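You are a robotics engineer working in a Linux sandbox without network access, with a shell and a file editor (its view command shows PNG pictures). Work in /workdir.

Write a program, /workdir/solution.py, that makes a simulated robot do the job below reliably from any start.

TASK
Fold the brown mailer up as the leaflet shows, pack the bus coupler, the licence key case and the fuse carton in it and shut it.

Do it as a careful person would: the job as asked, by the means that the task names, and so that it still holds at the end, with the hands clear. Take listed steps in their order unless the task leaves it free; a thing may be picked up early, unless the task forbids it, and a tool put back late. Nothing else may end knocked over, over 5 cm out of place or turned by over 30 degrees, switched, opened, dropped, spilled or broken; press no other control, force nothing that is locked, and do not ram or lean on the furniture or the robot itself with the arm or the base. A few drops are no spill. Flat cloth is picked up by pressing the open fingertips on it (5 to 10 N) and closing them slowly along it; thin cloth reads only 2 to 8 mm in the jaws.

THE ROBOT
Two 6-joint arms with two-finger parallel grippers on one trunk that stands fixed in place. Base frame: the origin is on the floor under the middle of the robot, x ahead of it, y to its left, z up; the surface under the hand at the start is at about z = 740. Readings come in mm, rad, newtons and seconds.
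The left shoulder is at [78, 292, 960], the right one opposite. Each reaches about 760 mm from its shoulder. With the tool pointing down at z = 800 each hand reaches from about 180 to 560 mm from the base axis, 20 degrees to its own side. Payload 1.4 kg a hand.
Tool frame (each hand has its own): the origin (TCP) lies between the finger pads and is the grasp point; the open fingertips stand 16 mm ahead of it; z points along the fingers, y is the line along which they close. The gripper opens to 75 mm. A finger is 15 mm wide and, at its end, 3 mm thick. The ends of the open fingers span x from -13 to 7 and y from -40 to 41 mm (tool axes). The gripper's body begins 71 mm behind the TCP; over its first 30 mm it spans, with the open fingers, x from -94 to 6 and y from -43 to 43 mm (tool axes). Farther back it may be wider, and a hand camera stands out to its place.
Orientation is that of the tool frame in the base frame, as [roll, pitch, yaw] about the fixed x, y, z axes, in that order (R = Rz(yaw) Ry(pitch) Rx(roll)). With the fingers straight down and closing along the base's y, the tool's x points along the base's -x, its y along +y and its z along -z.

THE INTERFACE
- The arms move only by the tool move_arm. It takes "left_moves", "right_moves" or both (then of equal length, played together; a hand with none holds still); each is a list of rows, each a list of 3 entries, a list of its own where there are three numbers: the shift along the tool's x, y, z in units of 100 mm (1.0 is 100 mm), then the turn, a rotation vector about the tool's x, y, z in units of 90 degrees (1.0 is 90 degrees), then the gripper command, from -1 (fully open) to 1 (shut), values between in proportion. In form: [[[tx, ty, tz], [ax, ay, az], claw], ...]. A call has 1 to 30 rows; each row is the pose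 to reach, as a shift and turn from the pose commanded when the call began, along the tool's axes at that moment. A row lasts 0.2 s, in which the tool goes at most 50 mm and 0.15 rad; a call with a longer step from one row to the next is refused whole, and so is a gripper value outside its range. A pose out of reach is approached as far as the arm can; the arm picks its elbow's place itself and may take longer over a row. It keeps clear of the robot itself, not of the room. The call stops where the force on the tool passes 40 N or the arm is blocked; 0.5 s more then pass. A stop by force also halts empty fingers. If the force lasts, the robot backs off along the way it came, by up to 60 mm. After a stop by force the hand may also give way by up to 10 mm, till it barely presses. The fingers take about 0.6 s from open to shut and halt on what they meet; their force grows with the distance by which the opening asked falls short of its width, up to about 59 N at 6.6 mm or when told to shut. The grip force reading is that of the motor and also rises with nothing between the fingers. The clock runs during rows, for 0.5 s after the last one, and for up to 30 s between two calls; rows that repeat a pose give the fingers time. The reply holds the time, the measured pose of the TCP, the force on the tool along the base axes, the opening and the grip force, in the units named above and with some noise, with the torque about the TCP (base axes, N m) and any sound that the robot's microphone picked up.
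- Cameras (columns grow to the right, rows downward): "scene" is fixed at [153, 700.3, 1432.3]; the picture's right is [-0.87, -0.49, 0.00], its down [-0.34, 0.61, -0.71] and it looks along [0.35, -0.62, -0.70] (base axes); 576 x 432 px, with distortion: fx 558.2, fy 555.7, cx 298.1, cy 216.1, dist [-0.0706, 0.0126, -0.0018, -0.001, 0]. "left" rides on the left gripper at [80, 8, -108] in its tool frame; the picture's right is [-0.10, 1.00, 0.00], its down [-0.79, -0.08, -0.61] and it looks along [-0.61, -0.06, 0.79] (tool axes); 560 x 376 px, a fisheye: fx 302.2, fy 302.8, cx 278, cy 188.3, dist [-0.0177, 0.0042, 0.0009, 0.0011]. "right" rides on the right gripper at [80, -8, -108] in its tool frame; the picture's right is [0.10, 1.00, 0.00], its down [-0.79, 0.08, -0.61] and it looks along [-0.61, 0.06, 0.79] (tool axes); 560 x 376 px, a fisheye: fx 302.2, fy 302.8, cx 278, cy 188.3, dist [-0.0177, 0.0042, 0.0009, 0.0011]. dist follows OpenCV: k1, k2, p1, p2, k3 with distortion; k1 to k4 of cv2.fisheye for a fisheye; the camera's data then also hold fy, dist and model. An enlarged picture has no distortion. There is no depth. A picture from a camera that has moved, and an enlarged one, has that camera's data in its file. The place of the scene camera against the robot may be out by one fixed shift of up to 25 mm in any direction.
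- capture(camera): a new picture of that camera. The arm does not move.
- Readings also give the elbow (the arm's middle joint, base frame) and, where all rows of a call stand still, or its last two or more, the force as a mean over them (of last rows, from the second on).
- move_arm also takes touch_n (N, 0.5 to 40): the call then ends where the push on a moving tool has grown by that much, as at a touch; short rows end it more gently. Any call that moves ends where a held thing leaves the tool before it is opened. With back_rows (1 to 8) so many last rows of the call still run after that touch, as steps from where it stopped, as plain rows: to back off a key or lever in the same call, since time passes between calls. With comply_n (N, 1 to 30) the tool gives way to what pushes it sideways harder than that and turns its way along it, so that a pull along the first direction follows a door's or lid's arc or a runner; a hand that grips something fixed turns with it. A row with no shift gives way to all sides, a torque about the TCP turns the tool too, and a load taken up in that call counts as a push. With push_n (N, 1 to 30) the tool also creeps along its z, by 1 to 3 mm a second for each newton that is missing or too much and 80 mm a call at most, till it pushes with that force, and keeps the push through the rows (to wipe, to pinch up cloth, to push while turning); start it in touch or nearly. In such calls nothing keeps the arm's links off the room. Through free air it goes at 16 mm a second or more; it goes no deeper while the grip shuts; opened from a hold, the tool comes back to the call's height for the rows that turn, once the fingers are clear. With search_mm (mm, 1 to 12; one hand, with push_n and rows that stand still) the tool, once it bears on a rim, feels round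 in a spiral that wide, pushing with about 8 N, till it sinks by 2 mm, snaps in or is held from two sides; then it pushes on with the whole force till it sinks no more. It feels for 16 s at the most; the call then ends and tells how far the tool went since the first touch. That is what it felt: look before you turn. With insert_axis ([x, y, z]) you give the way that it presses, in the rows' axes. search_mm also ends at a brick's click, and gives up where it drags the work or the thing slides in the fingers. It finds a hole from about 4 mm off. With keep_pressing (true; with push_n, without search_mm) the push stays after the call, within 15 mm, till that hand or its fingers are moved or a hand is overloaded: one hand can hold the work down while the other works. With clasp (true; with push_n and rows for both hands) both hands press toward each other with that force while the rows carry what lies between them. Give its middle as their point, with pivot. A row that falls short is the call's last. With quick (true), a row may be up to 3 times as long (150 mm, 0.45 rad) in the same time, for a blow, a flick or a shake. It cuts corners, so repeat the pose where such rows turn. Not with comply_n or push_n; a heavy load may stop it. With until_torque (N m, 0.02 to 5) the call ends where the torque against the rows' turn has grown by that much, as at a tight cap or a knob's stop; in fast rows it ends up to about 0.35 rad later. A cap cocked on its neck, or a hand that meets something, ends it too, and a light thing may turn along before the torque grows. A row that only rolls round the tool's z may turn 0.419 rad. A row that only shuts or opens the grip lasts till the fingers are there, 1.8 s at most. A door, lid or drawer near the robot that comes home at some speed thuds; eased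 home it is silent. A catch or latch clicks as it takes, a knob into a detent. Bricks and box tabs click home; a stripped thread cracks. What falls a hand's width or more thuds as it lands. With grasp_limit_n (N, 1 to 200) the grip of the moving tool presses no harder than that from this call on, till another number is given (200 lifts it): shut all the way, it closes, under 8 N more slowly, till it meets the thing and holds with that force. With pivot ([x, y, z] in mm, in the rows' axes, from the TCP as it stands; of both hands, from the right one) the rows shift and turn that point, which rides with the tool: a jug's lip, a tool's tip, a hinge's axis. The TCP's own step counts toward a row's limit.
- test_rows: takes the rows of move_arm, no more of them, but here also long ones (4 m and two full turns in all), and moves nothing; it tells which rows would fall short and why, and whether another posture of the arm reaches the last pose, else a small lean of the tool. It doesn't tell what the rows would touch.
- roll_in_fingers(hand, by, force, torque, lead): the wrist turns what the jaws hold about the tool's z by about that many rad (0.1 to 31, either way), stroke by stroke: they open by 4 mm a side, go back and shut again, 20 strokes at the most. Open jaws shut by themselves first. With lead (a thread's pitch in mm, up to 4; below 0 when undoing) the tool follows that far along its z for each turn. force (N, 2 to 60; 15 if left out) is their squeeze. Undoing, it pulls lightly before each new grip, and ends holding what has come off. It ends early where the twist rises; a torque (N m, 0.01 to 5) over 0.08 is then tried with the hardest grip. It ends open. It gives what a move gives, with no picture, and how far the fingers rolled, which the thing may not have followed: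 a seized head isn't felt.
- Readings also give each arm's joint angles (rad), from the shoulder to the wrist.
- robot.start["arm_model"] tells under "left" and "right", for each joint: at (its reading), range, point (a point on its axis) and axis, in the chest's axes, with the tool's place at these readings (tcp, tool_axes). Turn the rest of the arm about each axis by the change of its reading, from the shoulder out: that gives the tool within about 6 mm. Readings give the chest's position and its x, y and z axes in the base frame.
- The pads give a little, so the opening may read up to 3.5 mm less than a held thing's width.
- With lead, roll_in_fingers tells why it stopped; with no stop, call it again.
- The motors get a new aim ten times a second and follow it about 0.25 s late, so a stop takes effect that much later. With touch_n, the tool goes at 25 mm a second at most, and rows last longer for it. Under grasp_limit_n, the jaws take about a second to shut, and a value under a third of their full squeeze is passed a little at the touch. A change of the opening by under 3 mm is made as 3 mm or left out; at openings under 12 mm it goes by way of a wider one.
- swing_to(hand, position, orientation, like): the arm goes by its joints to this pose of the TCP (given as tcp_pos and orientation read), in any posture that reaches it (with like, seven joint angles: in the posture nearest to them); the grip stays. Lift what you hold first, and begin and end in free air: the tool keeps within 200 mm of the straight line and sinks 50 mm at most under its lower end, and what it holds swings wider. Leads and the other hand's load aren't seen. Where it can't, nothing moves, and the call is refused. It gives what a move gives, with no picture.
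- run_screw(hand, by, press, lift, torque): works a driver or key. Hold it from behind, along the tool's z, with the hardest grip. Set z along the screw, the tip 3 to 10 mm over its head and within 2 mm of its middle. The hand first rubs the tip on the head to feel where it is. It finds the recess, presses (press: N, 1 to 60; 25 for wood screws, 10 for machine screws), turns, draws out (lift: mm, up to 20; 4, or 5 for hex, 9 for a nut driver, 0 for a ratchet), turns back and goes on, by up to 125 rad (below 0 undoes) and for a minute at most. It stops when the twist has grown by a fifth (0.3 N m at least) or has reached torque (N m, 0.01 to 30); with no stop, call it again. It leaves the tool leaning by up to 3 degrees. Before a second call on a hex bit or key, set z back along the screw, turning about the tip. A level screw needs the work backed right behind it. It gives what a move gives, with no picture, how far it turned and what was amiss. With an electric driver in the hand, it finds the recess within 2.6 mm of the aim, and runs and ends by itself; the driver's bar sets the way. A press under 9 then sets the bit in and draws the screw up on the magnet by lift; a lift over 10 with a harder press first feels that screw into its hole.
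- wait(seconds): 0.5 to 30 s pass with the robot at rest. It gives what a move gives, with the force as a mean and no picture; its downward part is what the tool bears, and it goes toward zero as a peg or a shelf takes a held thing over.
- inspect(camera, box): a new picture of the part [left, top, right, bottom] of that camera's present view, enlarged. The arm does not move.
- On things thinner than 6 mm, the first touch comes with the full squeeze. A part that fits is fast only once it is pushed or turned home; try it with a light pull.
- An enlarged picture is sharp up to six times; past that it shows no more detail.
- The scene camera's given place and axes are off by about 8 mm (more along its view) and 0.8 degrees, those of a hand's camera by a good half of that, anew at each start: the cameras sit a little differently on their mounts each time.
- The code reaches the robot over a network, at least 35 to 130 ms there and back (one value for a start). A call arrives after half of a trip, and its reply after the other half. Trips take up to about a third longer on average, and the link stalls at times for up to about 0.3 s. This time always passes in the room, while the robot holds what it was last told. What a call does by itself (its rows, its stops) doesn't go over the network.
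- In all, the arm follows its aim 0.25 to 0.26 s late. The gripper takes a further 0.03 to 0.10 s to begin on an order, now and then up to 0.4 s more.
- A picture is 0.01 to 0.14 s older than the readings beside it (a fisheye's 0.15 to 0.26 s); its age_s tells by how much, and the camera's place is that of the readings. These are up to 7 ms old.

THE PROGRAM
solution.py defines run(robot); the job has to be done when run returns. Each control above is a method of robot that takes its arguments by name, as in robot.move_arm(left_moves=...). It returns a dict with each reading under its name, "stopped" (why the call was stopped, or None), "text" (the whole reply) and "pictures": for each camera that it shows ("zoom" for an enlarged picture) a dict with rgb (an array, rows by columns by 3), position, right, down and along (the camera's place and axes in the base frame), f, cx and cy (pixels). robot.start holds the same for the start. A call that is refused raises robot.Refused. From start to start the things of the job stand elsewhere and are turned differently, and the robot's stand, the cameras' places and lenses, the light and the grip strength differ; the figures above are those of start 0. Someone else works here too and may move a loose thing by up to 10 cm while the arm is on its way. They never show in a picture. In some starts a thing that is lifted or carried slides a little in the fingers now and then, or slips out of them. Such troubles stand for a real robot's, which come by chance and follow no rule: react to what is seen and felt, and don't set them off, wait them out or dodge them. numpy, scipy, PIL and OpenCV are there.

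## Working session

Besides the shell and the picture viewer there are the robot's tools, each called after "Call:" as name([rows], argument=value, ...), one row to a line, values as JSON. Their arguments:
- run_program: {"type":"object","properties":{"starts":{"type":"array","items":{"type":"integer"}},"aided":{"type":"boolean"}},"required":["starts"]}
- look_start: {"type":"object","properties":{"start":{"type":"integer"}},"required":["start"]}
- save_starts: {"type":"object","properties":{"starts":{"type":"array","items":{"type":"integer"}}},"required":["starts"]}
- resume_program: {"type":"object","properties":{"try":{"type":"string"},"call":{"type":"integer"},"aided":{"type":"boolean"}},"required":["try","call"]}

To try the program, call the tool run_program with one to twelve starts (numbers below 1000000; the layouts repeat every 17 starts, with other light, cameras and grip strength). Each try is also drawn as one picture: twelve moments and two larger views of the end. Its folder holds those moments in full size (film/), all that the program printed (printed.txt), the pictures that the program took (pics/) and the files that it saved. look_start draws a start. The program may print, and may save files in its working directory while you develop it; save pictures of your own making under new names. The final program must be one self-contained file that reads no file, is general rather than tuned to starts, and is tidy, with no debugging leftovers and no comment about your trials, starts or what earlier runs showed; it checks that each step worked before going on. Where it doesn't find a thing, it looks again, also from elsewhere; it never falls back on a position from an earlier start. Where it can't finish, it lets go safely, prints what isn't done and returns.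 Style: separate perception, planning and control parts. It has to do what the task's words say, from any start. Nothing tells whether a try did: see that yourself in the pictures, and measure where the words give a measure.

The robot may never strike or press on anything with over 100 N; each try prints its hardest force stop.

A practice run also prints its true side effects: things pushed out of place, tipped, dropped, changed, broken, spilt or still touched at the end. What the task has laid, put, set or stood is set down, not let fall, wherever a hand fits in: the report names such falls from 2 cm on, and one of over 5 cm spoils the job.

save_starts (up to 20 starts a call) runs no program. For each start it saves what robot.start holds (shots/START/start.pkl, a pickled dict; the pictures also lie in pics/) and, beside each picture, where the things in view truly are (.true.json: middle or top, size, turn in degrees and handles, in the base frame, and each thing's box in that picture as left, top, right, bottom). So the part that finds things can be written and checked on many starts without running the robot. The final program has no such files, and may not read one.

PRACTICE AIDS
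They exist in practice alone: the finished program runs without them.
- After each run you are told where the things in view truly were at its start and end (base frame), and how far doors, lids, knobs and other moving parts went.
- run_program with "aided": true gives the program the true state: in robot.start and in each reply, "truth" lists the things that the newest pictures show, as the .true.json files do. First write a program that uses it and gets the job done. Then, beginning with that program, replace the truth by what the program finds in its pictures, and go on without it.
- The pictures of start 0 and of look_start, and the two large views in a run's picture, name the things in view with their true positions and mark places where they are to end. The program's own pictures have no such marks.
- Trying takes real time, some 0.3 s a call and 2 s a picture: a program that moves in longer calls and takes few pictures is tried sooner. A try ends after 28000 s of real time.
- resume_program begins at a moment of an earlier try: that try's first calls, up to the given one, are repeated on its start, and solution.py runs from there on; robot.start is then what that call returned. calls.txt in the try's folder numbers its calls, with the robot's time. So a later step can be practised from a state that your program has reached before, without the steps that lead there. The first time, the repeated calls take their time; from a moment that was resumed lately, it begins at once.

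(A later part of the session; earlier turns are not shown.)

Call:
run_program(starts=[136,139,140,141,142,143,144,145,146,147,148,149])

```text
start 136: the program ran to its end; ended at 1041 s after 487 calls; force stops 1, the hardest at 40 N; side effects: none; picture: runs/099_start136/film.png
truly, at the start (base frame, mm): brown mailer middle [322.0, 86.0, 741.0], turned -57.0 degrees; bus coupler middle [506.0, -125.0, 748.0], turned 82.0 degrees; brown mailer inside top [325.0, 88.0, 743.0], turned -57.0 degrees; licence key case middle [243.0, -199.0, 748.0], turned 92.0 degrees; fuse carton middle [509.0, 365.0, 748.0], turned 171.0 degrees; brown mailer right front ear middle [308.0, -51.0, 741.0], turned to -0.0 degrees (shut 90.0, open 0.0); brown mailer front wall middle [249.0, 40.0, 741.0], turned to 0.0 degrees (shut 90.0, open 0.0); brown mailer right outer wall middle [389.0, -18.0, 741.0], turned to -0.0 degrees (shut 90.0, open 0.0); brown mailer right wall top middle [410.0, -51.0, 741.0], turned to -0.0 degrees (shut 90.0, open 0.0); brown mailer right inner wall middle [430.0, -83.0, 741.0], turned to -0.0 degrees (shut 90.0, open 0.0); brown mailer left outer wall middle [255.0, 191.0, 741.0], turned to -0.0 degrees (shut 90.0, open 0.0); brown mailer left front ear middle [192.0, 131.0, 741.0], turned to -0.0 degrees (shut 90.0, open 0.0); brown mailer left back ear middle [336.0, 223.0, 741.0], turned to 0.0 degrees (shut 90.0, open 0.0); brown mailer left wall top middle [234.0, 223.0, 741.0], turned to -0.0 degrees (shut 90.0, open 0.0); brown mailer right back ear middle [452.0, 42.0, 741.0], turned to 0.0 degrees (shut 90.0, open 0.0); brown mailer back wall middle [395.0, 133.0, 741.0], turned to -0.0 degrees (shut 90.0, open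 0.0)
truly, at the end (base frame, mm): brown mailer middle [380.0, 4.0, 741.0], turned -83.0 degrees; licence key case middle [386.0, 5.0, 767.0], turned 95.0 degrees; fuse carton middle [386.0, 0.0, 783.0], turned 97.0 degrees; folded blue t-shirt middle [395.0, -412.0, 771.0], turned -89.0 degrees; earplugs middle [202.0, -460.0, 762.0], turned -90.0 degrees; folded blue t-shirt middle [398.0, -408.0, 750.0], turned -91.0 degrees; brown mailer left wall top middle [370.0, 89.0, 813.0], turned to 90.1 degrees (shut 90.0, open 0.0); brown mailer right wall top middle [390.0, -81.0, 813.0], turned to 90.0 degrees (shut 90.0, open 0.0); brown mailer left outer wall middle [369.0, 92.0, 777.0], turned to 89.6 degrees (shut 90.0, open 0.0); brown mailer left inner wall middle [370.0, 85.0, 778.0], turned to 89.4 degrees (shut 90.0, open 0.0); brown mailer left lid wing middle [373.0, 80.0, 784.0], turned to 91.6 degrees (shut 90.0, open 0.0); brown mailer right outer wall middle [390.0, -84.0, 777.0], turned to 89.6 degrees (shut 90.0, open 0.0); brown mailer right lid wing middle [391.0, -73.0, 784.0], turned to 89.2 degrees (shut 90.0, open 0.0); brown mailer right inner wall middle [389.0, -77.0, 778.0], turned to 89.4 degrees (shut 90.0, open 0.0); brown mailer lid middle [380.0, 4.0, 810.0], turned to 91.6 degrees (shut 90.0, open 0.0); brown mailer front wall middle [328.0, -2.0, 777.0], turned to 89.3 degrees (shut 90.0, open 0.0)
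truly, parts that move: brown mailer right front ear turns from 90 (shut) to 0 (open) degrees: -0 at the start, -9.9 to 149.8 on the way, 89.5 at the end; brown mailer front wall turns from 90 (shut) to 0 (open) degrees: 0 at the start, 0 to 139.9 on the way, 89.3 at the end; brown mailer right outer wall turns from 90 (shut) to 0 (open) degrees: -0 at the start, -0 to 90.3 on the way, 89.6 at the end; brown mailer right wall top turns from 90 (shut) to 0 (open) degrees: -0 at the start, -0 to 93.1 on the way, 90 at the end; brown mailer right inner wall turns from 90 (shut) to 0 (open) degrees: -0 at the start, -0 to 111.6 on the way, 89.4 at the end; brown mailer left outer wall turns from 90 (shut) to 0 (open) degrees: -0 at the start, -0 to 90.3 on the way, 89.6 at the end; brown mailer left front ear turns from 90 (shut) to 0 (open) degrees: -0 at the start, -9.9 to 154 on the way, 89.5 at the end; brown mailer left back ear turns from 90 (shut) to 0 (open) degrees: 0 at the start, -26.5 to 150.4 on the way, 89.5 at the end
The mailer is folded, packed and shut.

start 139: the program ran to its end; ended at 1033 s after 524 calls; force stops 0; side effects: none; picture: runs/099_start139/film.png
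truly, at the start (base frame, mm): brown mailer middle [353.0, 79.0, 741.0], turned -114.0 degrees; bus coupler middle [523.0, -154.0, 748.0], turned 22.0 degrees; brown mailer inside top [357.0, 78.0, 743.0], turned -114.0 degrees; licence key case middle [311.0, -207.0, 748.0], turned -157.0 degrees; fuse carton middle [613.0, 320.0, 748.0], turned -33.0 degrees; brown mailer left front ear middle [319.0, 213.0, 741.0], turned to -0.0 degrees (shut 90.0, open 0.0); brown mailer right inner wall middle [271.0, -104.0, 741.0], turned to -0.0 degrees (shut 90.0, open 0.0); brown mailer left outer wall middle [404.0, 193.0, 741.0], turned to -0.0 degrees (shut 90.0, open 0.0); brown mailer right wall top middle [286.0, -69.0, 741.0], turned to -0.0 degrees (shut 90.0, open 0.0); brown mailer left wall top middle [420.0, 228.0, 741.0], turned to -0.0 degrees (shut 90.0, open 0.0); brown mailer right outer wall middle [302.0, -34.0, 741.0], turned to -0.0 degrees (shut 90.0, open 0.0); brown mailer front wall middle [274.0, 115.0, 741.0], turned to 0.0 degrees (shut 90.0, open 0.0); brown mailer right back ear middle [387.0, -54.0, 741.0], turned to 0.0 degrees (shut 90.0, open 0.0); brown mailer left inner wall middle [435.0, 263.0, 741.0], turned to -0.0 degrees (shut 90.0, open 0.0); brown mailer left back ear middle [475.0, 143.0, 741.0], turned to 0.0 degrees (shut 90.0, open 0.0); brown mailer back wall middle [433.0, 44.0, 741.0], turned to -0.0 degrees (shut 90.0, open 0.0)
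truly, at the end (base frame, mm): brown mailer middle [388.0, -5.0, 741.0], turned -89.0 degrees; bus coupler middle [396.0, -6.0, 751.0], turned 91.0 degrees; brown mailer inside top [392.0, -5.0, 743.0], turned -89.0 degrees; licence key case middle [394.0, -5.0, 767.0], turned -88.0 degrees; fuse carton middle [391.0, -12.0, 783.0], turned -88.0 degrees; earplugs middle [302.0, -560.0, 762.0], turned -90.0 degrees; brown mailer left wall top middle [386.0, 80.0, 812.0], turned to 91.8 degrees (shut 90.0, open 0.0); brown mailer right wall top middle [390.0, -91.0, 813.0], turned to 88.7 degrees (shut 90.0, open 0.0); brown mailer left outer wall middle [386.0, 83.0, 777.0], turned to 89.6 degrees (shut 90.0, open 0.0); brown mailer right outer wall middle [390.0, -94.0, 777.0], turned to 89.6 degrees (shut 90.0, open 0.0); brown mailer left inner wall middle [386.0, 76.0, 778.0], turned to 87.6 degrees (shut 90.0, open 0.0); brown mailer left lid wing middle [389.0, 70.0, 784.0], turned to 93.2 degrees (shut 90.0, open 0.0); brown mailer right inner wall middle [390.0, -87.0, 778.0], turned to 90.7 degrees (shut 90.0, open 0.0); brown mailer right lid wing middle [392.0, -82.0, 784.0], turned to 91.0 degrees (shut 90.0, open 0.0); folded blue t-shirt middle [495.0, -512.0, 771.0], turned -89.0 degrees; folded blue t-shirt middle [498.0, -508.0, 750.0], turned -91.0 degrees
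truly, parts that move: brown mailer left front ear turns from 90 (shut) to 0 (open) degrees: -0 at the start, -8.1 to 154.3 on the way, 89.5 at the end; brown mailer right inner wall turns from 90 (shut) to 0 (open) degrees: -0 at the start, -0.1 to 111.1 on the way, 90.7 at the end; brown mailer left outer wall turns from 90 (shut) to 0 (open) degrees: -0 at the start, -0 to 90.3 on the way, 89.6 at the end; brown mailer right wall top turns from 90 (shut) to 0 (open) degrees: -0 at the start, -0 to 97.3 on the way, 88.7 at the end; brown mailer left wall top turns from 90 (shut) to 0 (open) degrees: -0 at the start, -0 to 95.7 on the way, 91.8 at the end; brown mailer right outer wall turns from 90 (shut) to 0 (open) degrees: -0 at the start, -0 to 90.3 on the way, 89.6 at the end; brown mailer front wall turns from 90 (shut) to 0 (open) degrees: 0 at the start, 0 to 139 on the way, 89.3 at the end; brown mailer right back ear turns from 90 (shut) to 0 (open) degrees: 0 at the start, -27.6 to 145.2 on the way, 89.5 at the end
Letting go while packing the licence key case: stopped in row 6 (right hand): the held thing left the tool; the commanded pose is now the measured one
The mailer is folded, packed and shut.

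start 140: the program ran to its end; ended at 946 s after 470 calls; force stops 0; side effects: none; picture: runs/099_start140/film.png
truly, at the start (base frame, mm): brown mailer middle [416.0, 20.0, 741.0], turned -101.0 degrees; bus coupler middle [386.0, -275.0, 748.0], turned 7.0 degrees; brown mailer inside top [420.0, 19.0, 743.0], turned -101.0 degrees; licence key case middle [608.0, -228.0, 748.0], turned -155.0 degrees; fuse carton middle [596.0, 397.0, 748.0], turned 22.0 degrees; brown mailer left front ear middle [353.0, 142.0, 741.0], turned to -0.0 degrees (shut 90.0, open 0.0); brown mailer front wall middle [331.0, 36.0, 741.0], turned to 0.0 degrees (shut 90.0, open 0.0); brown mailer left outer wall middle [440.0, 141.0, 741.0], turned to -0.0 degrees (shut 90.0, open 0.0); brown mailer left wall top middle [447.0, 180.0, 741.0], turned to -0.0 degrees (shut 90.0, open 0.0); earplugs middle [352.0, -510.0, 762.0], turned -90.0 degrees; brown mailer left inner wall middle [454.0, 217.0, 741.0], turned to -0.0 degrees (shut 90.0, open 0.0); brown mailer right front ear middle [311.0, -70.0, 741.0], turned to -0.0 degrees (shut 90.0, open 0.0); brown mailer left back ear middle [520.0, 109.0, 741.0], turned to 0.0 degrees (shut 90.0, open 0.0); brown mailer back wall middle [502.0, 3.0, 741.0], turned to -0.0 degrees (shut 90.0, open 0.0); brown mailer right outer wall middle [392.0, -102.0, 741.0], turned to -0.0 degrees (shut 90.0, open 0.0); brown mailer right wall top middle [385.0, -140.0, 741.0], turned to -0.0 degrees (shut 90.0, open 0.0)
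truly, at the end (base frame, mm): brown mailer middle [394.0, 2.0, 741.0], turned -85.0 degrees; brown mailer inside top [398.0, 3.0, 743.0], turned -85.0 degrees; licence key case middle [396.0, 6.0, 767.0], turned -85.0 degrees; fuse carton middle [400.0, -1.0, 783.0], turned -84.0 degrees; earplugs middle [352.0, -510.0, 762.0], turned -90.0 degrees; brown mailer left wall top middle [387.0, 87.0, 813.0], turned to 88.1 degrees (shut 90.0, open 0.0); brown mailer right wall top middle [401.0, -83.0, 813.0], turned to 89.0 degrees (shut 90.0, open 0.0); brown mailer left outer wall middle [387.0, 91.0, 777.0], turned to 89.6 degrees (shut 90.0, open 0.0); brown mailer left inner wall middle [387.0, 83.0, 778.0], turned to 91.3 degrees (shut 90.0, open 0.0); brown mailer left lid wing middle [390.0, 79.0, 784.0], turned to 90.6 degrees (shut 90.0, open 0.0); brown mailer right outer wall middle [401.0, -86.0, 777.0], turned to 89.6 degrees (shut 90.0, open 0.0); brown mailer right inner wall middle [400.0, -79.0, 778.0], turned to 90.4 degrees (shut 90.0, open 0.0); brown mailer right lid wing middle [402.0, -74.0, 784.0], turned to 90.1 degrees (shut 90.0, open 0.0); folded blue t-shirt middle [546.0, -462.0, 771.0], turned -89.0 degrees; folded blue t-shirt middle [548.0, -458.0, 750.0], turned -91.0 degrees; brown mailer lid middle [394.0, 2.0, 810.0], turned to 91.6 degrees (shut 90.0, open 0.0)
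truly, parts that move: brown mailer left front ear turns from 90 (shut) to 0 (open) degrees: -0 at the start, -13.2 to 153.7 on the way, 89.5 at the end; brown mailer front wall turns from 90 (shut) to 0 (open) degrees: 0 at the start, 0 to 141.5 on the way, 89.3 at the end; brown mailer left outer wall turns from 90 (shut) to 0 (open) degrees: -0 at the start, -0.1 to 90.3 on the way, 89.6 at the end; brown mailer left wall top turns from 90 (shut) to 0 (open) degrees: -0 at the start, -0 to 91.2 on the way, 88.1 at the end; brown mailer left inner wall turns from 90 (shut) to 0 (open) degrees: -0 at the start, -0 to 111.6 on the way, 91.3 at the end; brown mailer right front ear turns from 90 (shut) to 0 (open) degrees: -0 at the start, -13.2 to 153.4 on the way, 89.5 at the end; brown mailer left back ear turns from 90 (shut) to 0 (open) degrees: 0 at the start, -24.6 to 147.8 on the way, 89.5 at the end; brown mailer back wall turns from 90 (shut) to 0 (open) degrees: -0 at the start, -0 to 145.5 on the way, 91.1 at the end
The mailer is folded, packed and shut.

start 141: the program ran to its end; ended at 1044 s after 509 calls; force stops 0; side effects: none; picture: runs/099_start141/film.png
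truly, at the start (base frame, mm): brown mailer middle [418.0, 130.0, 741.0], turned -155.0 degrees; bus coupler middle [353.0, -191.0, 748.0], turned 147.0 degrees; brown mailer inside top [420.0, 126.0, 743.0], turned -155.0 degrees; licence key case middle [563.0, -192.0, 748.0], turned 76.0 degrees; fuse carton middle [636.0, 337.0, 748.0], turned -41.0 degrees; earplugs middle [302.0, -460.0, 762.0], turned -90.0 degrees; brown mailer front wall middle [381.0, 208.0, 741.0], turned to 0.0 degrees (shut 90.0, open 0.0); brown mailer right front ear middle [284.0, 161.0, 741.0], turned to -0.0 degrees (shut 90.0, open 0.0); brown mailer right outer wall middle [306.0, 76.0, 741.0], turned to -0.0 degrees (shut 90.0, open 0.0); brown mailer left front ear middle [479.0, 253.0, 741.0], turned to -0.0 degrees (shut 90.0, open 0.0); brown mailer right wall top middle [271.0, 60.0, 741.0], turned to -0.0 degrees (shut 90.0, open 0.0); folded blue t-shirt middle [496.0, -412.0, 771.0], turned -89.0 degrees; brown mailer back wall middle [456.0, 51.0, 741.0], turned to -0.0 degrees (shut 90.0, open 0.0); brown mailer right inner wall middle [237.0, 43.0, 741.0], turned to -0.0 degrees (shut 90.0, open 0.0); brown mailer left outer wall middle [530.0, 183.0, 741.0], turned to -0.0 degrees (shut 90.0, open 0.0); brown mailer right back ear middle [358.0, 6.0, 741.0], turned to 0.0 degrees (shut 90.0, open 0.0)
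truly, at the end (base frame, mm): brown mailer middle [381.0, 0.0, 741.0], turned -88.0 degrees; brown mailer inside top [385.0, 0.0, 743.0], turned -88.0 degrees; licence key case middle [383.0, -1.0, 767.0], turned 94.0 degrees; fuse carton middle [383.0, -8.0, 783.0], turned -87.0 degrees; earplugs middle [302.0, -460.0, 762.0], turned -90.0 degrees; brown mailer right wall top middle [383.0, -85.0, 813.0], turned to 88.5 degrees (shut 90.0, open 0.0); brown mailer left wall top middle [378.0, 85.0, 813.0], turned to 90.0 degrees (shut 90.0, open 0.0); folded blue t-shirt middle [496.0, -412.0, 771.0], turned -89.0 degrees; brown mailer right outer wall middle [383.0, -88.0, 777.0], turned to 89.6 degrees (shut 90.0, open 0.0); brown mailer right inner wall middle [383.0, -81.0, 778.0], turned to 90.9 degrees (shut 90.0, open 0.0); brown mailer left outer wall middle [378.0, 89.0, 777.0], turned to 89.6 degrees (shut 90.0, open 0.0); brown mailer right lid wing middle [385.0, -77.0, 784.0], turned to 89.9 degrees (shut 90.0, open 0.0); folded blue t-shirt middle [498.0, -408.0, 750.0], turned -91.0 degrees; brown mailer left inner wall middle [379.0, 81.0, 778.0], turned to 89.4 degrees (shut 90.0, open 0.0); brown mailer left lid wing middle [381.0, 77.0, 784.0], turned to 90.7 degrees (shut 90.0, open 0.0); brown mailer lid middle [381.0, 0.0, 810.0], turned to 91.6 degrees (shut 90.0, open 0.0)
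truly, parts that move: brown mailer front wall turns from 90 (shut) to 0 (open) degrees: 0 at the start, 0 to 138.9 on the way, 89.3 at the end; brown mailer right front ear turns from 90 (shut) to 0 (open) degrees: -0 at the start, -7.9 to 152.8 on the way, 89.5 at the end; brown mailer right outer wall turns from 90 (shut) to 0 (open) degrees: -0 at the start, -0 to 90.3 on the way, 89.6 at the end; brown mailer left front ear turns from 90 (shut) to 0 (open) degrees: -0 at the start, -7.9 to 157.2 on the way, 89.5 at the end; brown mailer right wall top turns from 90 (shut) to 0 (open) degrees: -0 at the start, -0 to 94 on the way, 88.5 at the end; brown mailer back wall turns from 90 (shut) to 0 (open) degrees: -0 at the start, -0 to 145.5 on the way, 91.1 at the end; brown mailer right inner wall turns from 90 (shut) to 0 (open) degrees: -0 at the start, -0.1 to 111.2 on the way, 90.9 at the end; brown mailer left outer wall turns from 90 (shut) to 0 (open) degrees: -0 at the start, -0 to 90.3 on the way, 89.6 at the end
The mailer is folded, packed and shut.

start 142: the program ran to its end; ended at 993 s after 474 calls; force stops 0; side effects: none; picture: runs/099_start142/film.png
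truly, at the start (base frame, mm): brown mailer middle [346.0, 41.0, 741.0], turned -66.0 degrees; bus coupler middle [350.0, -237.0, 748.0], turned -165.0 degrees; brown mailer inside top [350.0, 43.0, 743.0], turned -66.0 degrees; licence key case middle [571.0, -109.0, 748.0], turned 35.0 degrees; fuse carton middle [446.0, 302.0, 748.0], turned 32.0 degrees; brown mailer left outer wall middle [295.0, 154.0, 741.0], turned to -0.0 degrees (shut 90.0, open 0.0); brown mailer right inner wall middle [428.0, -142.0, 741.0], turned to -0.0 degrees (shut 90.0, open 0.0); brown mailer right wall top middle [413.0, -107.0, 741.0], turned to -0.0 degrees (shut 90.0, open 0.0); brown mailer left wall top middle [279.0, 190.0, 741.0], turned to -0.0 degrees (shut 90.0, open 0.0); brown mailer left front ear middle [224.0, 104.0, 741.0], turned to -0.0 degrees (shut 90.0, open 0.0); brown mailer right front ear middle [312.0, -92.0, 741.0], turned to -0.0 degrees (shut 90.0, open 0.0); brown mailer right outer wall middle [397.0, -72.0, 741.0], turned to -0.0 degrees (shut 90.0, open 0.0); brown mailer left back ear middle [380.0, 174.0, 741.0], turned to 0.0 degrees (shut 90.0, open 0.0); brown mailer left inner wall middle [264.0, 224.0, 741.0], turned to -0.0 degrees (shut 90.0, open 0.0); brown mailer front wall middle [267.0, 5.0, 741.0], turned to 0.0 degrees (shut 90.0, open 0.0); brown mailer back wall middle [425.0, 77.0, 741.0], turned to -0.0 degrees (shut 90.0, open 0.0)
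truly, at the end (base frame, mm): brown mailer middle [378.0, 0.0, 741.0], turned -87.0 degrees; brown mailer inside top [382.0, 1.0, 743.0], turned -87.0 degrees; licence key case middle [380.0, -2.0, 767.0], turned 96.0 degrees; fuse carton middle [378.0, -9.0, 783.0], turned -85.0 degrees; earplugs middle [252.0, -510.0, 762.0], turned -90.0 degrees; folded blue t-shirt middle [445.0, -462.0, 771.0], turned -89.0 degrees; brown mailer right wall top middle [383.0, -85.0, 813.0], turned to 88.8 degrees (shut 90.0, open 0.0); brown mailer left wall top middle [373.0, 86.0, 813.0], turned to 89.7 degrees (shut 90.0, open 0.0); folded blue t-shirt middle [448.0, -458.0, 750.0], turned -91.0 degrees; brown mailer left front ear middle [344.0, 84.0, 776.0], turned to 89.5 degrees (shut 90.0, open 0.0); brown mailer right outer wall middle [383.0, -88.0, 777.0], turned to 89.6 degrees (shut 90.0, open 0.0); brown mailer left outer wall middle [372.0, 89.0, 777.0], turned to 89.6 degrees (shut 90.0, open 0.0); brown mailer right inner wall middle [382.0, -81.0, 778.0], turned to 90.7 degrees (shut 90.0, open 0.0); brown mailer left inner wall middle [373.0, 82.0, 778.0], turned to 89.7 degrees (shut 90.0, open 0.0); brown mailer right lid wing middle [384.0, -75.0, 784.0], turned to 92.3 degrees (shut 90.0, open 0.0); brown mailer left lid wing middle [375.0, 77.0, 784.0], turned to 91.5 degrees (shut 90.0, open 0.0)
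truly, parts that move: brown mailer left outer wall turns from 90 (shut) to 0 (open) degrees: -0 at the start, -0 to 90.3 on the way, 89.6 at the end; brown mailer right inner wall turns from 90 (shut) to 0 (open) degrees: -0 at the start, -0 to 112.3 on the way, 90.7 at the end; brown mailer right wall top turns from 90 (shut) to 0 (open) degrees: -0 at the start, -0 to 98.4 on the way, 88.8 at the end; brown mailer left wall top turns from 90 (shut) to 0 (open) degrees: -0 at the start, -0 to 98.1 on the way, 89.7 at the end; brown mailer left front ear turns from 90 (shut) to 0 (open) degrees: -0 at the start, -3.2 to 153.9 on the way, 89.5 at the end; brown mailer right front ear turns from 90 (shut) to 0 (open) degrees: -0 at the start, -3.2 to 153.2 on the way, 89.5 at the end; brown mailer right outer wall turns from 90 (shut) to 0 (open) degrees: -0 at the start, -0 to 90.3 on the way, 89.6 at the end; brown mailer left back ear turns from 90 (shut) to 0 (open) degrees: 0 at the start, -27.9 to 147 on the way, 89.5 at the end
The mailer is folded, packed and shut.

start 143: the program ran to its end; ended at 1009 s after 487 calls; force stops 0; side effects: none; picture: runs/099_start143/film.png
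truly, at the start (base frame, mm): brown mailer middle [434.0, -3.0, 741.0], turned -60.0 degrees; bus coupler middle [348.0, -296.0, 748.0], turned 136.0 degrees; brown mailer inside top [438.0, -1.0, 743.0], turned -60.0 degrees; licence key case middle [646.0, -298.0, 748.0], turned -129.0 degrees; fuse carton middle [598.0, 267.0, 748.0], turned -44.0 degrees; brown mailer right front ear middle [413.0, -139.0, 741.0], turned to -0.0 degrees (shut 90.0, open 0.0); brown mailer front wall middle [359.0, -46.0, 741.0], turned to 0.0 degrees (shut 90.0, open 0.0); brown mailer right outer wall middle [496.0, -111.0, 741.0], turned to -0.0 degrees (shut 90.0, open 0.0); brown mailer right wall top middle [515.0, -145.0, 741.0], turned to -0.0 degrees (shut 90.0, open 0.0); brown mailer right inner wall middle [534.0, -178.0, 741.0], turned to -0.0 degrees (shut 90.0, open 0.0); brown mailer left front ear middle [307.0, 48.0, 741.0], turned to -0.0 degrees (shut 90.0, open 0.0); brown mailer right back ear middle [562.0, -54.0, 741.0], turned to 0.0 degrees (shut 90.0, open 0.0); yellow plug-in fuse middle [595.0, 600.0, 754.0], turned -98.0 degrees; black terminal plug middle [615.0, 532.0, 751.0], turned -96.0 degrees; brown mailer back wall middle [510.0, 40.0, 741.0], turned to -0.0 degrees (shut 90.0, open 0.0); brown mailer left outer wall middle [373.0, 105.0, 741.0], turned to -0.0 degrees (shut 90.0, open 0.0)
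truly, at the end (base frame, mm): brown mailer middle [398.0, -6.0, 741.0], turned -88.0 degrees; bus coupler middle [407.0, -4.0, 751.0], turned -88.0 degrees; brown mailer inside top [402.0, -6.0, 743.0], turned -88.0 degrees; licence key case middle [403.0, -3.0, 767.0], turned -86.0 degrees; fuse carton middle [404.0, -9.0, 783.0], turned -86.0 degrees; brown mailer right wall top middle [401.0, -91.0, 812.0], turned to 91.1 degrees (shut 90.0, open 0.0); brown mailer left wall top middle [395.0, 79.0, 813.0], turned to 89.9 degrees (shut 90.0, open 0.0); earplugs middle [352.0, -560.0, 762.0], turned -90.0 degrees; brown mailer right outer wall middle [401.0, -94.0, 777.0], turned to 89.6 degrees (shut 90.0, open 0.0); brown mailer right inner wall middle [401.0, -87.0, 778.0], turned to 88.3 degrees (shut 90.0, open 0.0); brown mailer right lid wing middle [403.0, -82.0, 784.0], turned to 92.6 degrees (shut 90.0, open 0.0); brown mailer left outer wall middle [395.0, 83.0, 777.0], turned to 89.6 degrees (shut 90.0, open 0.0); brown mailer left inner wall middle [395.0, 76.0, 778.0], turned to 89.5 degrees (shut 90.0, open 0.0); brown mailer left lid wing middle [398.0, 70.0, 784.0], turned to 92.1 degrees (shut 90.0, open 0.0); brown mailer lid middle [398.0, -6.0, 810.0], turned to 91.6 degrees (shut 90.0, open 0.0); brown mailer front wall middle [346.0, -7.0, 777.0], turned to 89.3 degrees (shut 90.0, open 0.0)
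truly, parts that move: brown mailer right front ear turns from 90 (shut) to 0 (open) degrees: -0 at the start, -10.9 to 150.1 on the way, 89.5 at the end; brown mailer front wall turns from 90 (shut) to 0 (open) degrees: 0 at the start, 0 to 140.4 on the way, 89.3 at the end; brown mailer right outer wall turns from 90 (shut) to 0 (open) degrees: -0 at the start, -0 to 90.3 on the way, 89.6 at the end; brown mailer right wall top turns from 90 (shut) to 0 (open) degrees: -0 at the start, -0 to 97.9 on the way, 91.1 at the end; brown mailer right inner wall turns from 90 (shut) to 0 (open) degrees: -0 at the start, -0 to 110.8 on the way, 88.3 at the end; brown mailer left front ear turns from 90 (shut) to 0 (open) degrees: -0 at the start, -10.9 to 155.2 on the way, 89.5 at the end; brown mailer right back ear turns from 90 (shut) to 0 (open) degrees: 0 at the start, -26.1 to 146.7 on the way, 89.5 at the end; brown mailer back wall turns from 90 (shut) to 0 (open) degrees: -0 at the start, -0 to 146 on the way, 91.1 at the end
Letting go while packing the bus coupler: the bus coupler no longer lies where it was seen
The mailer is folded, packed and shut.

start 144: the program ran to its end; ended at 1031 s after 497 calls; force stops 0; side effects: none; picture: runs/099_start144/film.png
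truly, at the start (base frame, mm): brown mailer middle [350.0, -95.0, 741.0], turned -68.0 degrees; bus coupler middle [263.0, -373.0, 748.0], turned 20.0 degrees; brown mailer inside top [354.0, -94.0, 743.0], turned -68.0 degrees; licence key case middle [538.0, -314.0, 748.0], turned 62.0 degrees; fuse carton middle [331.0, 236.0, 748.0], turned 119.0 degrees; brown mailer left outer wall middle [304.0, 20.0, 741.0], turned to -0.0 degrees (shut 90.0, open 0.0); brown mailer left front ear middle [230.0, -27.0, 741.0], turned to -0.0 degrees (shut 90.0, open 0.0); brown mailer left wall top middle [289.0, 56.0, 741.0], turned to -0.0 degrees (shut 90.0, open 0.0); brown mailer left inner wall middle [275.0, 91.0, 741.0], turned to -0.0 degrees (shut 90.0, open 0.0); brown mailer right inner wall middle [425.0, -281.0, 741.0], turned to -0.0 degrees (shut 90.0, open 0.0); brown mailer left back ear middle [389.0, 37.0, 741.0], turned to 0.0 degrees (shut 90.0, open 0.0); brown mailer front wall middle [270.0, -128.0, 741.0], turned to 0.0 degrees (shut 90.0, open 0.0); brown mailer right wall top middle [411.0, -246.0, 741.0], turned to -0.0 degrees (shut 90.0, open 0.0); folded blue t-shirt middle [395.0, -562.0, 771.0], turned -89.0 degrees; brown mailer right front ear middle [311.0, -227.0, 741.0], turned to -0.0 degrees (shut 90.0, open 0.0); brown mailer back wall middle [431.0, -62.0, 741.0], turned to -0.0 degrees (shut 90.0, open 0.0)
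truly, at the end (base frame, mm): brown mailer middle [394.0, 3.0, 741.0], turned -87.0 degrees; bus coupler middle [403.0, 3.0, 751.0], turned 92.0 degrees; brown mailer inside top [398.0, 3.0, 743.0], turned -87.0 degrees; licence key case middle [400.0, 2.0, 767.0], turned 94.0 degrees; fuse carton middle [403.0, -5.0, 783.0], turned 95.0 degrees; brown mailer left wall top middle [390.0, 88.0, 813.0], turned to 88.7 degrees (shut 90.0, open 0.0); brown mailer right wall top middle [399.0, -83.0, 812.0], turned to 90.7 degrees (shut 90.0, open 0.0); brown mailer left outer wall middle [390.0, 91.0, 777.0], turned to 89.6 degrees (shut 90.0, open 0.0); folded blue t-shirt middle [395.0, -562.0, 771.0], turned -89.0 degrees; brown mailer left inner wall middle [390.0, 84.0, 778.0], turned to 90.7 degrees (shut 90.0, open 0.0); brown mailer left lid wing middle [393.0, 79.0, 784.0], turned to 91.4 degrees (shut 90.0, open 0.0); black terminal plug middle [465.0, 482.0, 751.0], turned -96.0 degrees; brown mailer right outer wall middle [399.0, -86.0, 777.0], turned to 89.6 degrees (shut 90.0, open 0.0); folded blue t-shirt middle [398.0, -558.0, 750.0], turned -91.0 degrees; brown mailer right inner wall middle [398.0, -79.0, 778.0], turned to 88.8 degrees (shut 90.0, open 0.0); brown mailer right lid wing middle [400.0, -74.0, 784.0], turned to 90.6 degrees (shut 90.0, open 0.0)
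truly, parts that move: brown mailer left outer wall turns from 90 (shut) to 0 (open) degrees: -0 at the start, -0 to 90.3 on the way, 89.6 at the end; brown mailer left front ear turns from 90 (shut) to 0 (open) degrees: -0 at the start, -10.4 to 152 on the way, 89.5 at the end; brown mailer left wall top turns from 90 (shut) to 0 (open) degrees: -0 at the start, -0 to 94 on the way, 88.7 at the end; brown mailer left inner wall turns from 90 (shut) to 0 (open) degrees: -0 at the start, -0 to 111.2 on the way, 90.7 at the end; brown mailer right inner wall turns from 90 (shut) to 0 (open) degrees: -0 at the start, -0 to 111.1 on the way, 88.8 at the end; brown mailer left back ear turns from 90 (shut) to 0 (open) degrees: 0 at the start, -26.1 to 149.5 on the way, 89.5 at the end; brown mailer front wall turns from 90 (shut) to 0 (open) degrees: 0 at the start, 0 to 140.1 on the way, 89.3 at the end; brown mailer right wall top turns from 90 (shut) to 0 (open) degrees: -0 at the start, -0 to 96.2 on the way, 90.7 at the end
The mailer is folded, packed and shut.

start 145: the program ran to its end; ended at 963 s after 462 calls; force stops 0; side effects: none; picture: runs/099_start145/film.png
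truly, at the start (base frame, mm): brown mailer middle [403.0, 153.0, 741.0], turned -62.0 degrees; bus coupler middle [359.0, -181.0, 748.0], turned -37.0 degrees; brown mailer inside top [407.0, 155.0, 743.0], turned -62.0 degrees; licence key case middle [547.0, -155.0, 748.0], turned -163.0 degrees; fuse carton middle [697.0, 395.0, 748.0], turned 154.0 degrees; brown mailer left outer wall middle [345.0, 262.0, 741.0], turned to -0.0 degrees (shut 90.0, open 0.0); brown mailer right front ear middle [379.0, 17.0, 741.0], turned to -0.0 degrees (shut 90.0, open 0.0); brown mailer left front ear middle [277.0, 207.0, 741.0], turned to -0.0 degrees (shut 90.0, open 0.0); brown mailer left wall top middle [327.0, 296.0, 741.0], turned to -0.0 degrees (shut 90.0, open 0.0); brown mailer left inner wall middle [309.0, 330.0, 741.0], turned to -0.0 degrees (shut 90.0, open 0.0); brown mailer left back ear middle [428.0, 288.0, 741.0], turned to 0.0 degrees (shut 90.0, open 0.0); brown mailer front wall middle [327.0, 112.0, 741.0], turned to 0.0 degrees (shut 90.0, open 0.0); brown mailer right wall top middle [480.0, 9.0, 741.0], turned to -0.0 degrees (shut 90.0, open 0.0); brown mailer right inner wall middle [498.0, -24.0, 741.0], turned to -0.0 degrees (shut 90.0, open 0.0); brown mailer right outer wall middle [462.0, 43.0, 741.0], turned to -0.0 degrees (shut 90.0, open 0.0); brown mailer back wall middle [480.0, 194.0, 741.0], turned to -0.0 degrees (shut 90.0, open 0.0)
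truly, at the end (base frame, mm): brown mailer middle [407.0, 0.0, 741.0], turned -88.0 degrees; bus coupler middle [413.0, -1.0, 751.0], turned 94.0 degrees; brown mailer inside top [411.0, 0.0, 743.0], turned -88.0 degrees; licence key case middle [411.0, 1.0, 767.0], turned -87.0 degrees; fuse carton middle [409.0, -4.0, 783.0], turned 93.0 degrees; earplugs middle [302.0, -460.0, 762.0], turned -90.0 degrees; folded blue t-shirt middle [495.0, -412.0, 771.0], turned -89.0 degrees; brown mailer left wall top middle [403.0, 85.0, 813.0], turned to 90.3 degrees (shut 90.0, open 0.0); brown mailer right wall top middle [410.0, -85.0, 813.0], turned to 87.0 degrees (shut 90.0, open 0.0); folded blue t-shirt middle [498.0, -408.0, 750.0], turned -91.0 degrees; brown mailer left outer wall middle [403.0, 89.0, 777.0], turned to 89.6 degrees (shut 90.0, open 0.0); brown mailer left inner wall middle [404.0, 81.0, 778.0], turned to 89.1 degrees (shut 90.0, open 0.0); brown mailer left lid wing middle [406.0, 77.0, 784.0], turned to 91.4 degrees (shut 90.0, open 0.0); brown mailer right outer wall middle [411.0, -88.0, 777.0], turned to 89.6 degrees (shut 90.0, open 0.0); brown mailer right inner wall middle [410.0, -81.0, 778.0], turned to 92.4 degrees (shut 90.0, open 0.0); brown mailer right lid wing middle [412.0, -76.0, 784.0], turned to 92.4 degrees (shut 90.0, open 0.0)
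truly, parts that move: brown mailer left outer wall turns from 90 (shut) to 0 (open) degrees: -0 at the start, -0 to 90.3 on the way, 89.6 at the end; brown mailer right front ear turns from 90 (shut) to 0 (open) degrees: -0 at the start, -9 to 152.2 on the way, 89.5 at the end; brown mailer left front ear turns from 90 (shut) to 0 (open) degrees: -0 at the start, -9 to 156.7 on the way, 89.5 at the end; brown mailer left wall top turns from 90 (shut) to 0 (open) degrees: -0 at the start, -0 to 93.3 on the way, 90.3 at the end; brown mailer left inner wall turns from 90 (shut) to 0 (open) degrees: -0 at the start, -0 to 111.5 on the way, 89.1 at the end; brown mailer left back ear turns from 90 (shut) to 0 (open) degrees: 0 at the start, -27.5 to 144.9 on the way, 89.5 at the end; brown mailer front wall turns from 90 (shut) to 0 (open) degrees: 0 at the start, 0 to 139.5 on the way, 89.3 at the end; brown mailer right wall top turns from 90 (shut) to 0 (open) degrees: -0 at the start, -0 to 94.4 on the way, 87 at the end
The mailer is folded, packed and shut.

start 146: the program ran to its end; ended at 977 s after 474 calls; force stops 0; side effects: none; picture: runs/099_start146/film.png
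truly, at the start (base frame, mm): brown mailer middle [407.0, 117.0, 741.0], turned -96.0 degrees; bus coupler middle [555.0, -187.0, 748.0], turned 165.0 degrees; brown mailer inside top [411.0, 117.0, 743.0], turned -96.0 degrees; licence key case middle [351.0, -192.0, 748.0], turned -108.0 degrees; fuse carton middle [566.0, 302.0, 748.0], turned -129.0 degrees; brown mailer right inner wall middle [388.0, -83.0, 741.0], turned to -0.0 degrees (shut 90.0, open 0.0); brown mailer right wall top middle [391.0, -45.0, 741.0], turned to -0.0 degrees (shut 90.0, open 0.0); brown mailer front wall middle [321.0, 126.0, 741.0], turned to 0.0 degrees (shut 90.0, open 0.0); brown mailer right front ear middle [312.0, 18.0, 741.0], turned to -0.0 degrees (shut 90.0, open 0.0); brown mailer right outer wall middle [395.0, -6.0, 741.0], turned to -0.0 degrees (shut 90.0, open 0.0); brown mailer left front ear middle [333.0, 233.0, 741.0], turned to -0.0 degrees (shut 90.0, open 0.0); brown mailer left outer wall middle [419.0, 241.0, 741.0], turned to -0.0 degrees (shut 90.0, open 0.0); brown mailer right back ear middle [482.0, 2.0, 741.0], turned to 0.0 degrees (shut 90.0, open 0.0); brown mailer left wall top middle [423.0, 279.0, 741.0], turned to -0.0 degrees (shut 90.0, open 0.0); brown mailer back wall middle [494.0, 109.0, 741.0], turned to -0.0 degrees (shut 90.0, open 0.0); brown mailer left inner wall middle [427.0, 317.0, 741.0], turned to -0.0 degrees (shut 90.0, open 0.0)
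truly, at the end (base frame, mm): brown mailer middle [404.0, -2.0, 741.0], turned -89.0 degrees; brown mailer inside top [408.0, -2.0, 743.0], turned -89.0 degrees; licence key case middle [407.0, 0.0, 767.0], turned -89.0 degrees; fuse carton middle [406.0, -7.0, 783.0], turned 92.0 degrees; earplugs middle [302.0, -460.0, 762.0], turned -90.0 degrees; folded blue t-shirt middle [496.0, -412.0, 771.0], turned -89.0 degrees; brown mailer right wall top middle [405.0, -87.0, 813.0], turned to 88.1 degrees (shut 90.0, open 0.0); brown mailer left wall top middle [403.0, 83.0, 812.0], turned to 90.7 degrees (shut 90.0, open 0.0); folded blue t-shirt middle [498.0, -408.0, 750.0], turned -91.0 degrees; brown mailer right outer wall middle [405.0, -91.0, 777.0], turned to 89.6 degrees (shut 90.0, open 0.0); brown mailer left outer wall middle [403.0, 86.0, 777.0], turned to 89.6 degrees (shut 90.0, open 0.0); brown mailer right inner wall middle [405.0, -84.0, 778.0], turned to 91.3 degrees (shut 90.0, open 0.0); brown mailer right lid wing middle [407.0, -78.0, 784.0], turned to 91.7 degrees (shut 90.0, open 0.0); brown mailer left inner wall middle [403.0, 79.0, 778.0], turned to 88.8 degrees (shut 90.0, open 0.0); brown mailer left lid wing middle [406.0, 74.0, 784.0], turned to 92.0 degrees (shut 90.0, open 0.0); brown mailer lid middle [405.0, -2.0, 810.0], turned to 91.6 degrees (shut 90.0, open 0.0)
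truly, parts that move: brown mailer right inner wall turns from 90 (shut) to 0 (open) degrees: -0 at the start, -0.1 to 111 on the way, 91.3 at the end; brown mailer right wall top turns from 90 (shut) to 0 (open) degrees: -0 at the start, -0 to 95.3 on the way, 88.1 at the end; brown mailer front wall turns from 90 (shut) to 0 (open) degrees: 0 at the start, 0 to 139.1 on the way, 89.3 at the end; brown mailer right front ear turns from 90 (shut) to 0 (open) degrees: -0 at the start, -8.3 to 152.5 on the way, 89.5 at the end; brown mailer right outer wall turns from 90 (shut) to 0 (open) degrees: -0 at the start, -0 to 90.3 on the way, 89.6 at the end; brown mailer left front ear turns from 90 (shut) to 0 (open) degrees: -0 at the start, -8.3 to 154.6 on the way, 89.5 at the end; brown mailer left outer wall turns from 90 (shut) to 0 (open) degrees: -0 at the start, -0 to 90.3 on the way, 89.6 at the end; brown mailer right back ear turns from 90 (shut) to 0 (open) degrees: 0 at the start, -24.4 to 147.3 on the way, 89.5 at the end
The mailer is folded, packed and shut.

start 147: the program ran to its end; ended at 955 s after 452 calls; force stops 0; side effects: none; picture: runs/099_start147/film.png
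truly, at the start (base frame, mm): brown mailer middle [321.0, -25.0, 741.0], turned -61.0 degrees; bus coupler middle [292.0, -301.0, 748.0], turned 17.0 degrees; brown mailer inside top [324.0, -23.0, 743.0], turned -61.0 degrees; licence key case middle [429.0, -309.0, 748.0], turned -86.0 degrees; fuse carton middle [584.0, 208.0, 748.0], turned -153.0 degrees; brown mailer left outer wall middle [260.0, 84.0, 741.0], turned to -0.0 degrees (shut 90.0, open 0.0); brown mailer left front ear middle [193.0, 28.0, 741.0], turned to -0.0 degrees (shut 90.0, open 0.0); brown mailer left wall top middle [241.0, 117.0, 741.0], turned to -0.0 degrees (shut 90.0, open 0.0); brown mailer left back ear middle [342.0, 111.0, 741.0], turned to 0.0 degrees (shut 90.0, open 0.0); brown mailer front wall middle [245.0, -67.0, 741.0], turned to 0.0 degrees (shut 90.0, open 0.0); brown mailer left inner wall middle [222.0, 151.0, 741.0], turned to -0.0 degrees (shut 90.0, open 0.0); brown mailer back wall middle [397.0, 18.0, 741.0], turned to -0.0 degrees (shut 90.0, open 0.0); brown mailer right front ear middle [299.0, -160.0, 741.0], turned to -0.0 degrees (shut 90.0, open 0.0); brown mailer right wall top middle [400.0, -166.0, 741.0], turned to -0.0 degrees (shut 90.0, open 0.0); brown mailer right inner wall middle [419.0, -200.0, 741.0], turned to -0.0 degrees (shut 90.0, open 0.0); brown mailer right outer wall middle [381.0, -133.0, 741.0], turned to -0.0 degrees (shut 90.0, open 0.0)
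truly, at the end (base frame, mm): brown mailer middle [389.0, 2.0, 741.0], turned -86.0 degrees; bus coupler middle [397.0, 6.0, 751.0], turned 95.0 degrees; brown mailer inside top [393.0, 3.0, 743.0], turned -86.0 degrees; licence key case middle [395.0, 4.0, 767.0], turned 95.0 degrees; fuse carton middle [393.0, -5.0, 783.0], turned 94.0 degrees; folded blue t-shirt middle [395.0, -512.0, 771.0], turned -89.0 degrees; brown mailer left wall top middle [383.0, 87.0, 813.0], turned to 90.0 degrees (shut 90.0, open 0.0); earplugs middle [202.0, -560.0, 762.0], turned -90.0 degrees; folded blue t-shirt middle [398.0, -508.0, 750.0], turned -91.0 degrees; brown mailer right wall top middle [395.0, -83.0, 813.0], turned to 89.8 degrees (shut 90.0, open 0.0); brown mailer left outer wall middle [382.0, 91.0, 777.0], turned to 89.6 degrees (shut 90.0, open 0.0); brown mailer left inner wall middle [383.0, 83.0, 778.0], turned to 89.4 degrees (shut 90.0, open 0.0); brown mailer left lid wing middle [386.0, 79.0, 784.0], turned to 91.4 degrees (shut 90.0, open 0.0); brown mailer right outer wall middle [395.0, -86.0, 777.0], turned to 89.6 degrees (shut 90.0, open 0.0); brown mailer right inner wall middle [395.0, -79.0, 778.0], turned to 89.6 degrees (shut 90.0, open 0.0); brown mailer right lid wing middle [397.0, -73.0, 784.0], turned to 92.1 degrees (shut 90.0, open 0.0)
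truly, parts that move: brown mailer left outer wall turns from 90 (shut) to 0 (open) degrees: -0 at the start, -0 to 90.3 on the way, 89.6 at the end; brown mailer left front ear turns from 90 (shut) to 0 (open) degrees: -0 at the start, -7.6 to 155.1 on the way, 89.5 at the end; brown mailer left wall top turns from 90 (shut) to 0 (open) degrees: -0 at the start, -0 to 98.1 on the way, 90 at the end; brown mailer left back ear turns from 90 (shut) to 0 (open) degrees: 0 at the start, -28.4 to 150.9 on the way, 89.5 at the end; brown mailer front wall turns from 90 (shut) to 0 (open) degrees: 0 at the start, 0 to 138.8 on the way, 89.3 at the end; brown mailer left inner wall turns from 90 (shut) to 0 (open) degrees: -0 at the start, -0 to 111.2 on the way, 89.4 at the end; brown mailer back wall turns from 90 (shut) to 0 (open) degrees: -0 at the start, -0 to 147.4 on the way, 91.1 at the end; brown mailer right front ear turns from 90 (shut) to 0 (open) degrees: -0 at the start, -7.6 to 154.7 on the way, 89.5 at the end
The mailer is folded, packed and shut.

start 148: the program ran to its end; ended at 1047 s after 509 calls; force stops 0; side effects: none; picture: runs/099_start148/film.png
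truly, at the start (base frame, mm): brown mailer middle [506.0, 98.0, 741.0], turned 62.0 degrees; bus coupler middle [301.0, -159.0, 748.0], turned -120.0 degrees; brown mailer inside top [502.0, 100.0, 743.0], turned 62.0 degrees; licence key case middle [451.0, -189.0, 748.0], turned 101.0 degrees; fuse carton middle [546.0, 451.0, 748.0], turned 115.0 degrees; brown mailer tuck flap middle [280.0, 216.0, 741.0], turned to -0.0 degrees (shut 90.0, open 0.0); brown mailer lid middle [353.0, 178.0, 741.0], turned to -0.0 degrees (shut 90.0, open 0.0); brown mailer right lid wing middle [401.0, 269.0, 741.0], turned to 0.0 degrees (shut 90.0, open 0.0); brown mailer left inner wall middle [413.0, -80.0, 741.0], turned to -0.0 degrees (shut 90.0, open 0.0); brown mailer left wall top middle [430.0, -46.0, 741.0], turned to -0.0 degrees (shut 90.0, open 0.0); brown mailer back wall middle [428.0, 138.0, 741.0], turned to -0.0 degrees (shut 90.0, open 0.0); brown mailer left lid wing middle [306.0, 86.0, 741.0], turned to 0.0 degrees (shut 90.0, open 0.0); brown mailer left back ear middle [380.0, 42.0, 741.0], turned to 0.0 degrees (shut 90.0, open 0.0); brown mailer left outer wall middle [448.0, -12.0, 741.0], turned to -0.0 degrees (shut 90.0, open 0.0); brown mailer right back ear middle [479.0, 233.0, 741.0], turned to 0.0 degrees (shut 90.0, open 0.0); brown mailer left front ear middle [532.0, -37.0, 741.0], turned to -0.0 degrees (shut 90.0, open 0.0)
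truly, at the end (base frame, mm): brown mailer middle [378.0, 7.0, 741.0], turned -87.0 degrees; brown mailer inside top [382.0, 7.0, 743.0], turned -87.0 degrees; licence key case middle [383.0, 6.0, 767.0], turned -88.0 degrees; fuse carton middle [384.0, 2.0, 783.0], turned 94.0 degrees; earplugs middle [302.0, -460.0, 762.0], turned -90.0 degrees; brown mailer left wall top middle [374.0, 92.0, 813.0], turned to 88.7 degrees (shut 90.0, open 0.0); brown mailer right wall top middle [382.0, -78.0, 813.0], turned to 88.9 degrees (shut 90.0, open 0.0); folded blue t-shirt middle [496.0, -412.0, 771.0], turned -89.0 degrees; brown mailer left outer wall middle [374.0, 96.0, 777.0], turned to 89.6 degrees (shut 90.0, open 0.0); brown mailer left inner wall middle [374.0, 89.0, 778.0], turned to 90.7 degrees (shut 90.0, open 0.0); brown mailer left lid wing middle [377.0, 83.0, 784.0], turned to 91.7 degrees (shut 90.0, open 0.0); brown mailer right outer wall middle [382.0, -81.0, 777.0], turned to 89.6 degrees (shut 90.0, open 0.0); folded blue t-shirt middle [498.0, -408.0, 750.0], turned -91.0 degrees; brown mailer right inner wall middle [382.0, -74.0, 778.0], turned to 90.5 degrees (shut 90.0, open 0.0); brown mailer right lid wing middle [384.0, -69.0, 784.0], turned to 90.4 degrees (shut 90.0, open 0.0); brown mailer lid middle [378.0, 7.0, 810.0], turned to 91.6 degrees (shut 90.0, open 0.0)
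truly, parts that move: brown mailer tuck flap turns from 90 (shut) to 0 (open) degrees: -0 at the start, -0 to 118.9 on the way, 88.1 at the end; brown mailer lid turns from 90 (shut) to 0 (open) degrees: -0 at the start, -6.8 to 91.6 on the way, 91.6 at the end; brown mailer right lid wing turns from 90 (shut) to 0 (open) degrees: 0 at the start, 0 to 155.4 on the way, 90.4 at the end; brown mailer left inner wall turns from 90 (shut) to 0 (open) degrees: -0 at the start, -0.1 to 111.4 on the way, 90.7 at the end; brown mailer left wall top turns from 90 (shut) to 0 (open) degrees: -0 at the start, -0 to 94.8 on the way, 88.7 at the end; brown mailer back wall turns from 90 (shut) to 0 (open) degrees: -0 at the start, -0 to 146.4 on the way, 91.1 at the end; brown mailer left lid wing turns from 90 (shut) to 0 (open) degrees: 0 at the start, 0 to 156.9 on the way, 91.7 at the end; brown mailer left back ear turns from 90 (shut) to 0 (open) degrees: 0 at the start, -27.2 to 148.3 on the way, 89.5 at the end
The mailer is folded, packed and shut.

start 149: the program ran to its end; ended at 1153 s after 561 calls; force stops 1, the hardest at 40 N; side effects: none; picture: runs/099_start149/film.png
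truly, at the start (base frame, mm): brown mailer middle [463.0, 64.0, 741.0], turned 124.0 degrees; bus coupler middle [301.0, -253.0, 748.0], turned -111.0 degrees; brown mailer inside top [460.0, 62.0, 743.0], turned 124.0 degrees; licence key case middle [500.0, -251.0, 748.0], turned 60.0 degrees; fuse carton middle [461.0, 307.0, 748.0], turned 95.0 degrees; brown mailer right back ear middle [332.0, 105.0, 741.0], turned to 0.0 degrees (shut 90.0, open 0.0); brown mailer right outer wall middle [393.0, 166.0, 741.0], turned to -0.0 degrees (shut 90.0, open 0.0); brown mailer right wall top middle [371.0, 198.0, 741.0], turned to -0.0 degrees (shut 90.0, open 0.0); brown mailer right lid wing middle [263.0, 52.0, 741.0], turned to 0.0 degrees (shut 90.0, open 0.0); brown mailer right inner wall middle [350.0, 230.0, 741.0], turned to -0.0 degrees (shut 90.0, open 0.0); brown mailer left lid wing middle [380.0, -118.0, 741.0], turned to 0.0 degrees (shut 90.0, open 0.0); brown mailer tuck flap middle [253.0, -79.0, 741.0], turned to -0.0 degrees (shut 90.0, open 0.0); brown mailer back wall middle [391.0, 15.0, 741.0], turned to -0.0 degrees (shut 90.0, open 0.0); brown mailer lid middle [321.0, -33.0, 741.0], turned to -0.0 degrees (shut 90.0, open 0.0); brown mailer right front ear middle [473.0, 201.0, 741.0], turned to -0.0 degrees (shut 90.0, open 0.0); brown mailer left back ear middle [453.0, -73.0, 741.0], turned to 0.0 degrees (shut 90.0, open 0.0)
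truly, at the end (base frame, mm): brown mailer middle [396.0, -3.0, 741.0], turned -90.0 degrees; bus coupler middle [407.0, -7.0, 751.0], turned -92.0 degrees; brown mailer inside top [400.0, -3.0, 743.0], turned -90.0 degrees; licence key case middle [402.0, -7.0, 767.0], turned 91.0 degrees; fuse carton middle [403.0, -18.0, 783.0], turned 89.0 degrees; folded blue t-shirt middle [395.0, -462.0, 771.0], turned -89.0 degrees; folded blue t-shirt middle [398.0, -458.0, 750.0], turned -91.0 degrees; earplugs middle [202.0, -510.0, 762.0], turned -90.0 degrees; brown mailer left lid wing middle [430.0, 87.0, 862.0], turned to 60.8 degrees (shut 90.0, open 0.0); brown mailer right lid wing middle [427.0, -80.0, 862.0], turned to 90.0 degrees (shut 90.0, open 0.0); brown mailer right wall top middle [397.0, -88.0, 813.0], turned to 89.7 degrees (shut 90.0, open 0.0); brown mailer left wall top middle [396.0, 82.0, 813.0], turned to 89.9 degrees (shut 90.0, open 0.0); brown mailer right outer wall middle [397.0, -91.0, 777.0], turned to 89.6 degrees (shut 90.0, open 0.0); brown mailer right inner wall middle [397.0, -84.0, 778.0], turned to 89.7 degrees (shut 90.0, open 0.0); brown mailer left outer wall middle [396.0, 86.0, 777.0], turned to 89.6 degrees (shut 90.0, open 0.0); brown mailer left inner wall middle [396.0, 79.0, 778.0], turned to 89.6 degrees (shut 90.0, open 0.0)
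truly, parts that move: brown mailer right back ear turns from 90 (shut) to 0 (open) degrees: 0 at the start, -22.9 to 144.9 on the way, 89.4 at the end; brown mailer right outer wall turns from 90 (shut) to 0 (open) degrees: -0 at the start, -0 to 90.3 on the way, 89.6 at the end; brown mailer right wall top turns from 90 (shut) to 0 (open) degrees: -0 at the start, -0 to 93.3 on the way, 89.7 at the end; brown mailer right lid wing turns from 90 (shut) to 0 (open) degrees: 0 at the start, 0 to 154.6 on the way, 90 at the end; brown mailer right inner wall turns from 90 (shut) to 0 (open) degrees: -0 at the start, -0 to 111.4 on the way, 89.7 at the end; brown mailer left lid wing turns from 90 (shut) to 0 (open) degrees: 0 at the start, 0 to 99.1 on the way, 60.8 at the end; brown mailer tuck flap turns from 90 (shut) to 0 (open) degrees: -0 at the start, -0 to 123.9 on the way, 72.5 at the end; brown mailer back wall turns from 90 (shut) to 0 (open) degrees: -0 at the start, -0 to 144.9 on the way, 87.4 at the end
Gave up: the left wing would not fold. Not done: folding the wings and the tuck flap; shutting the lid.
```

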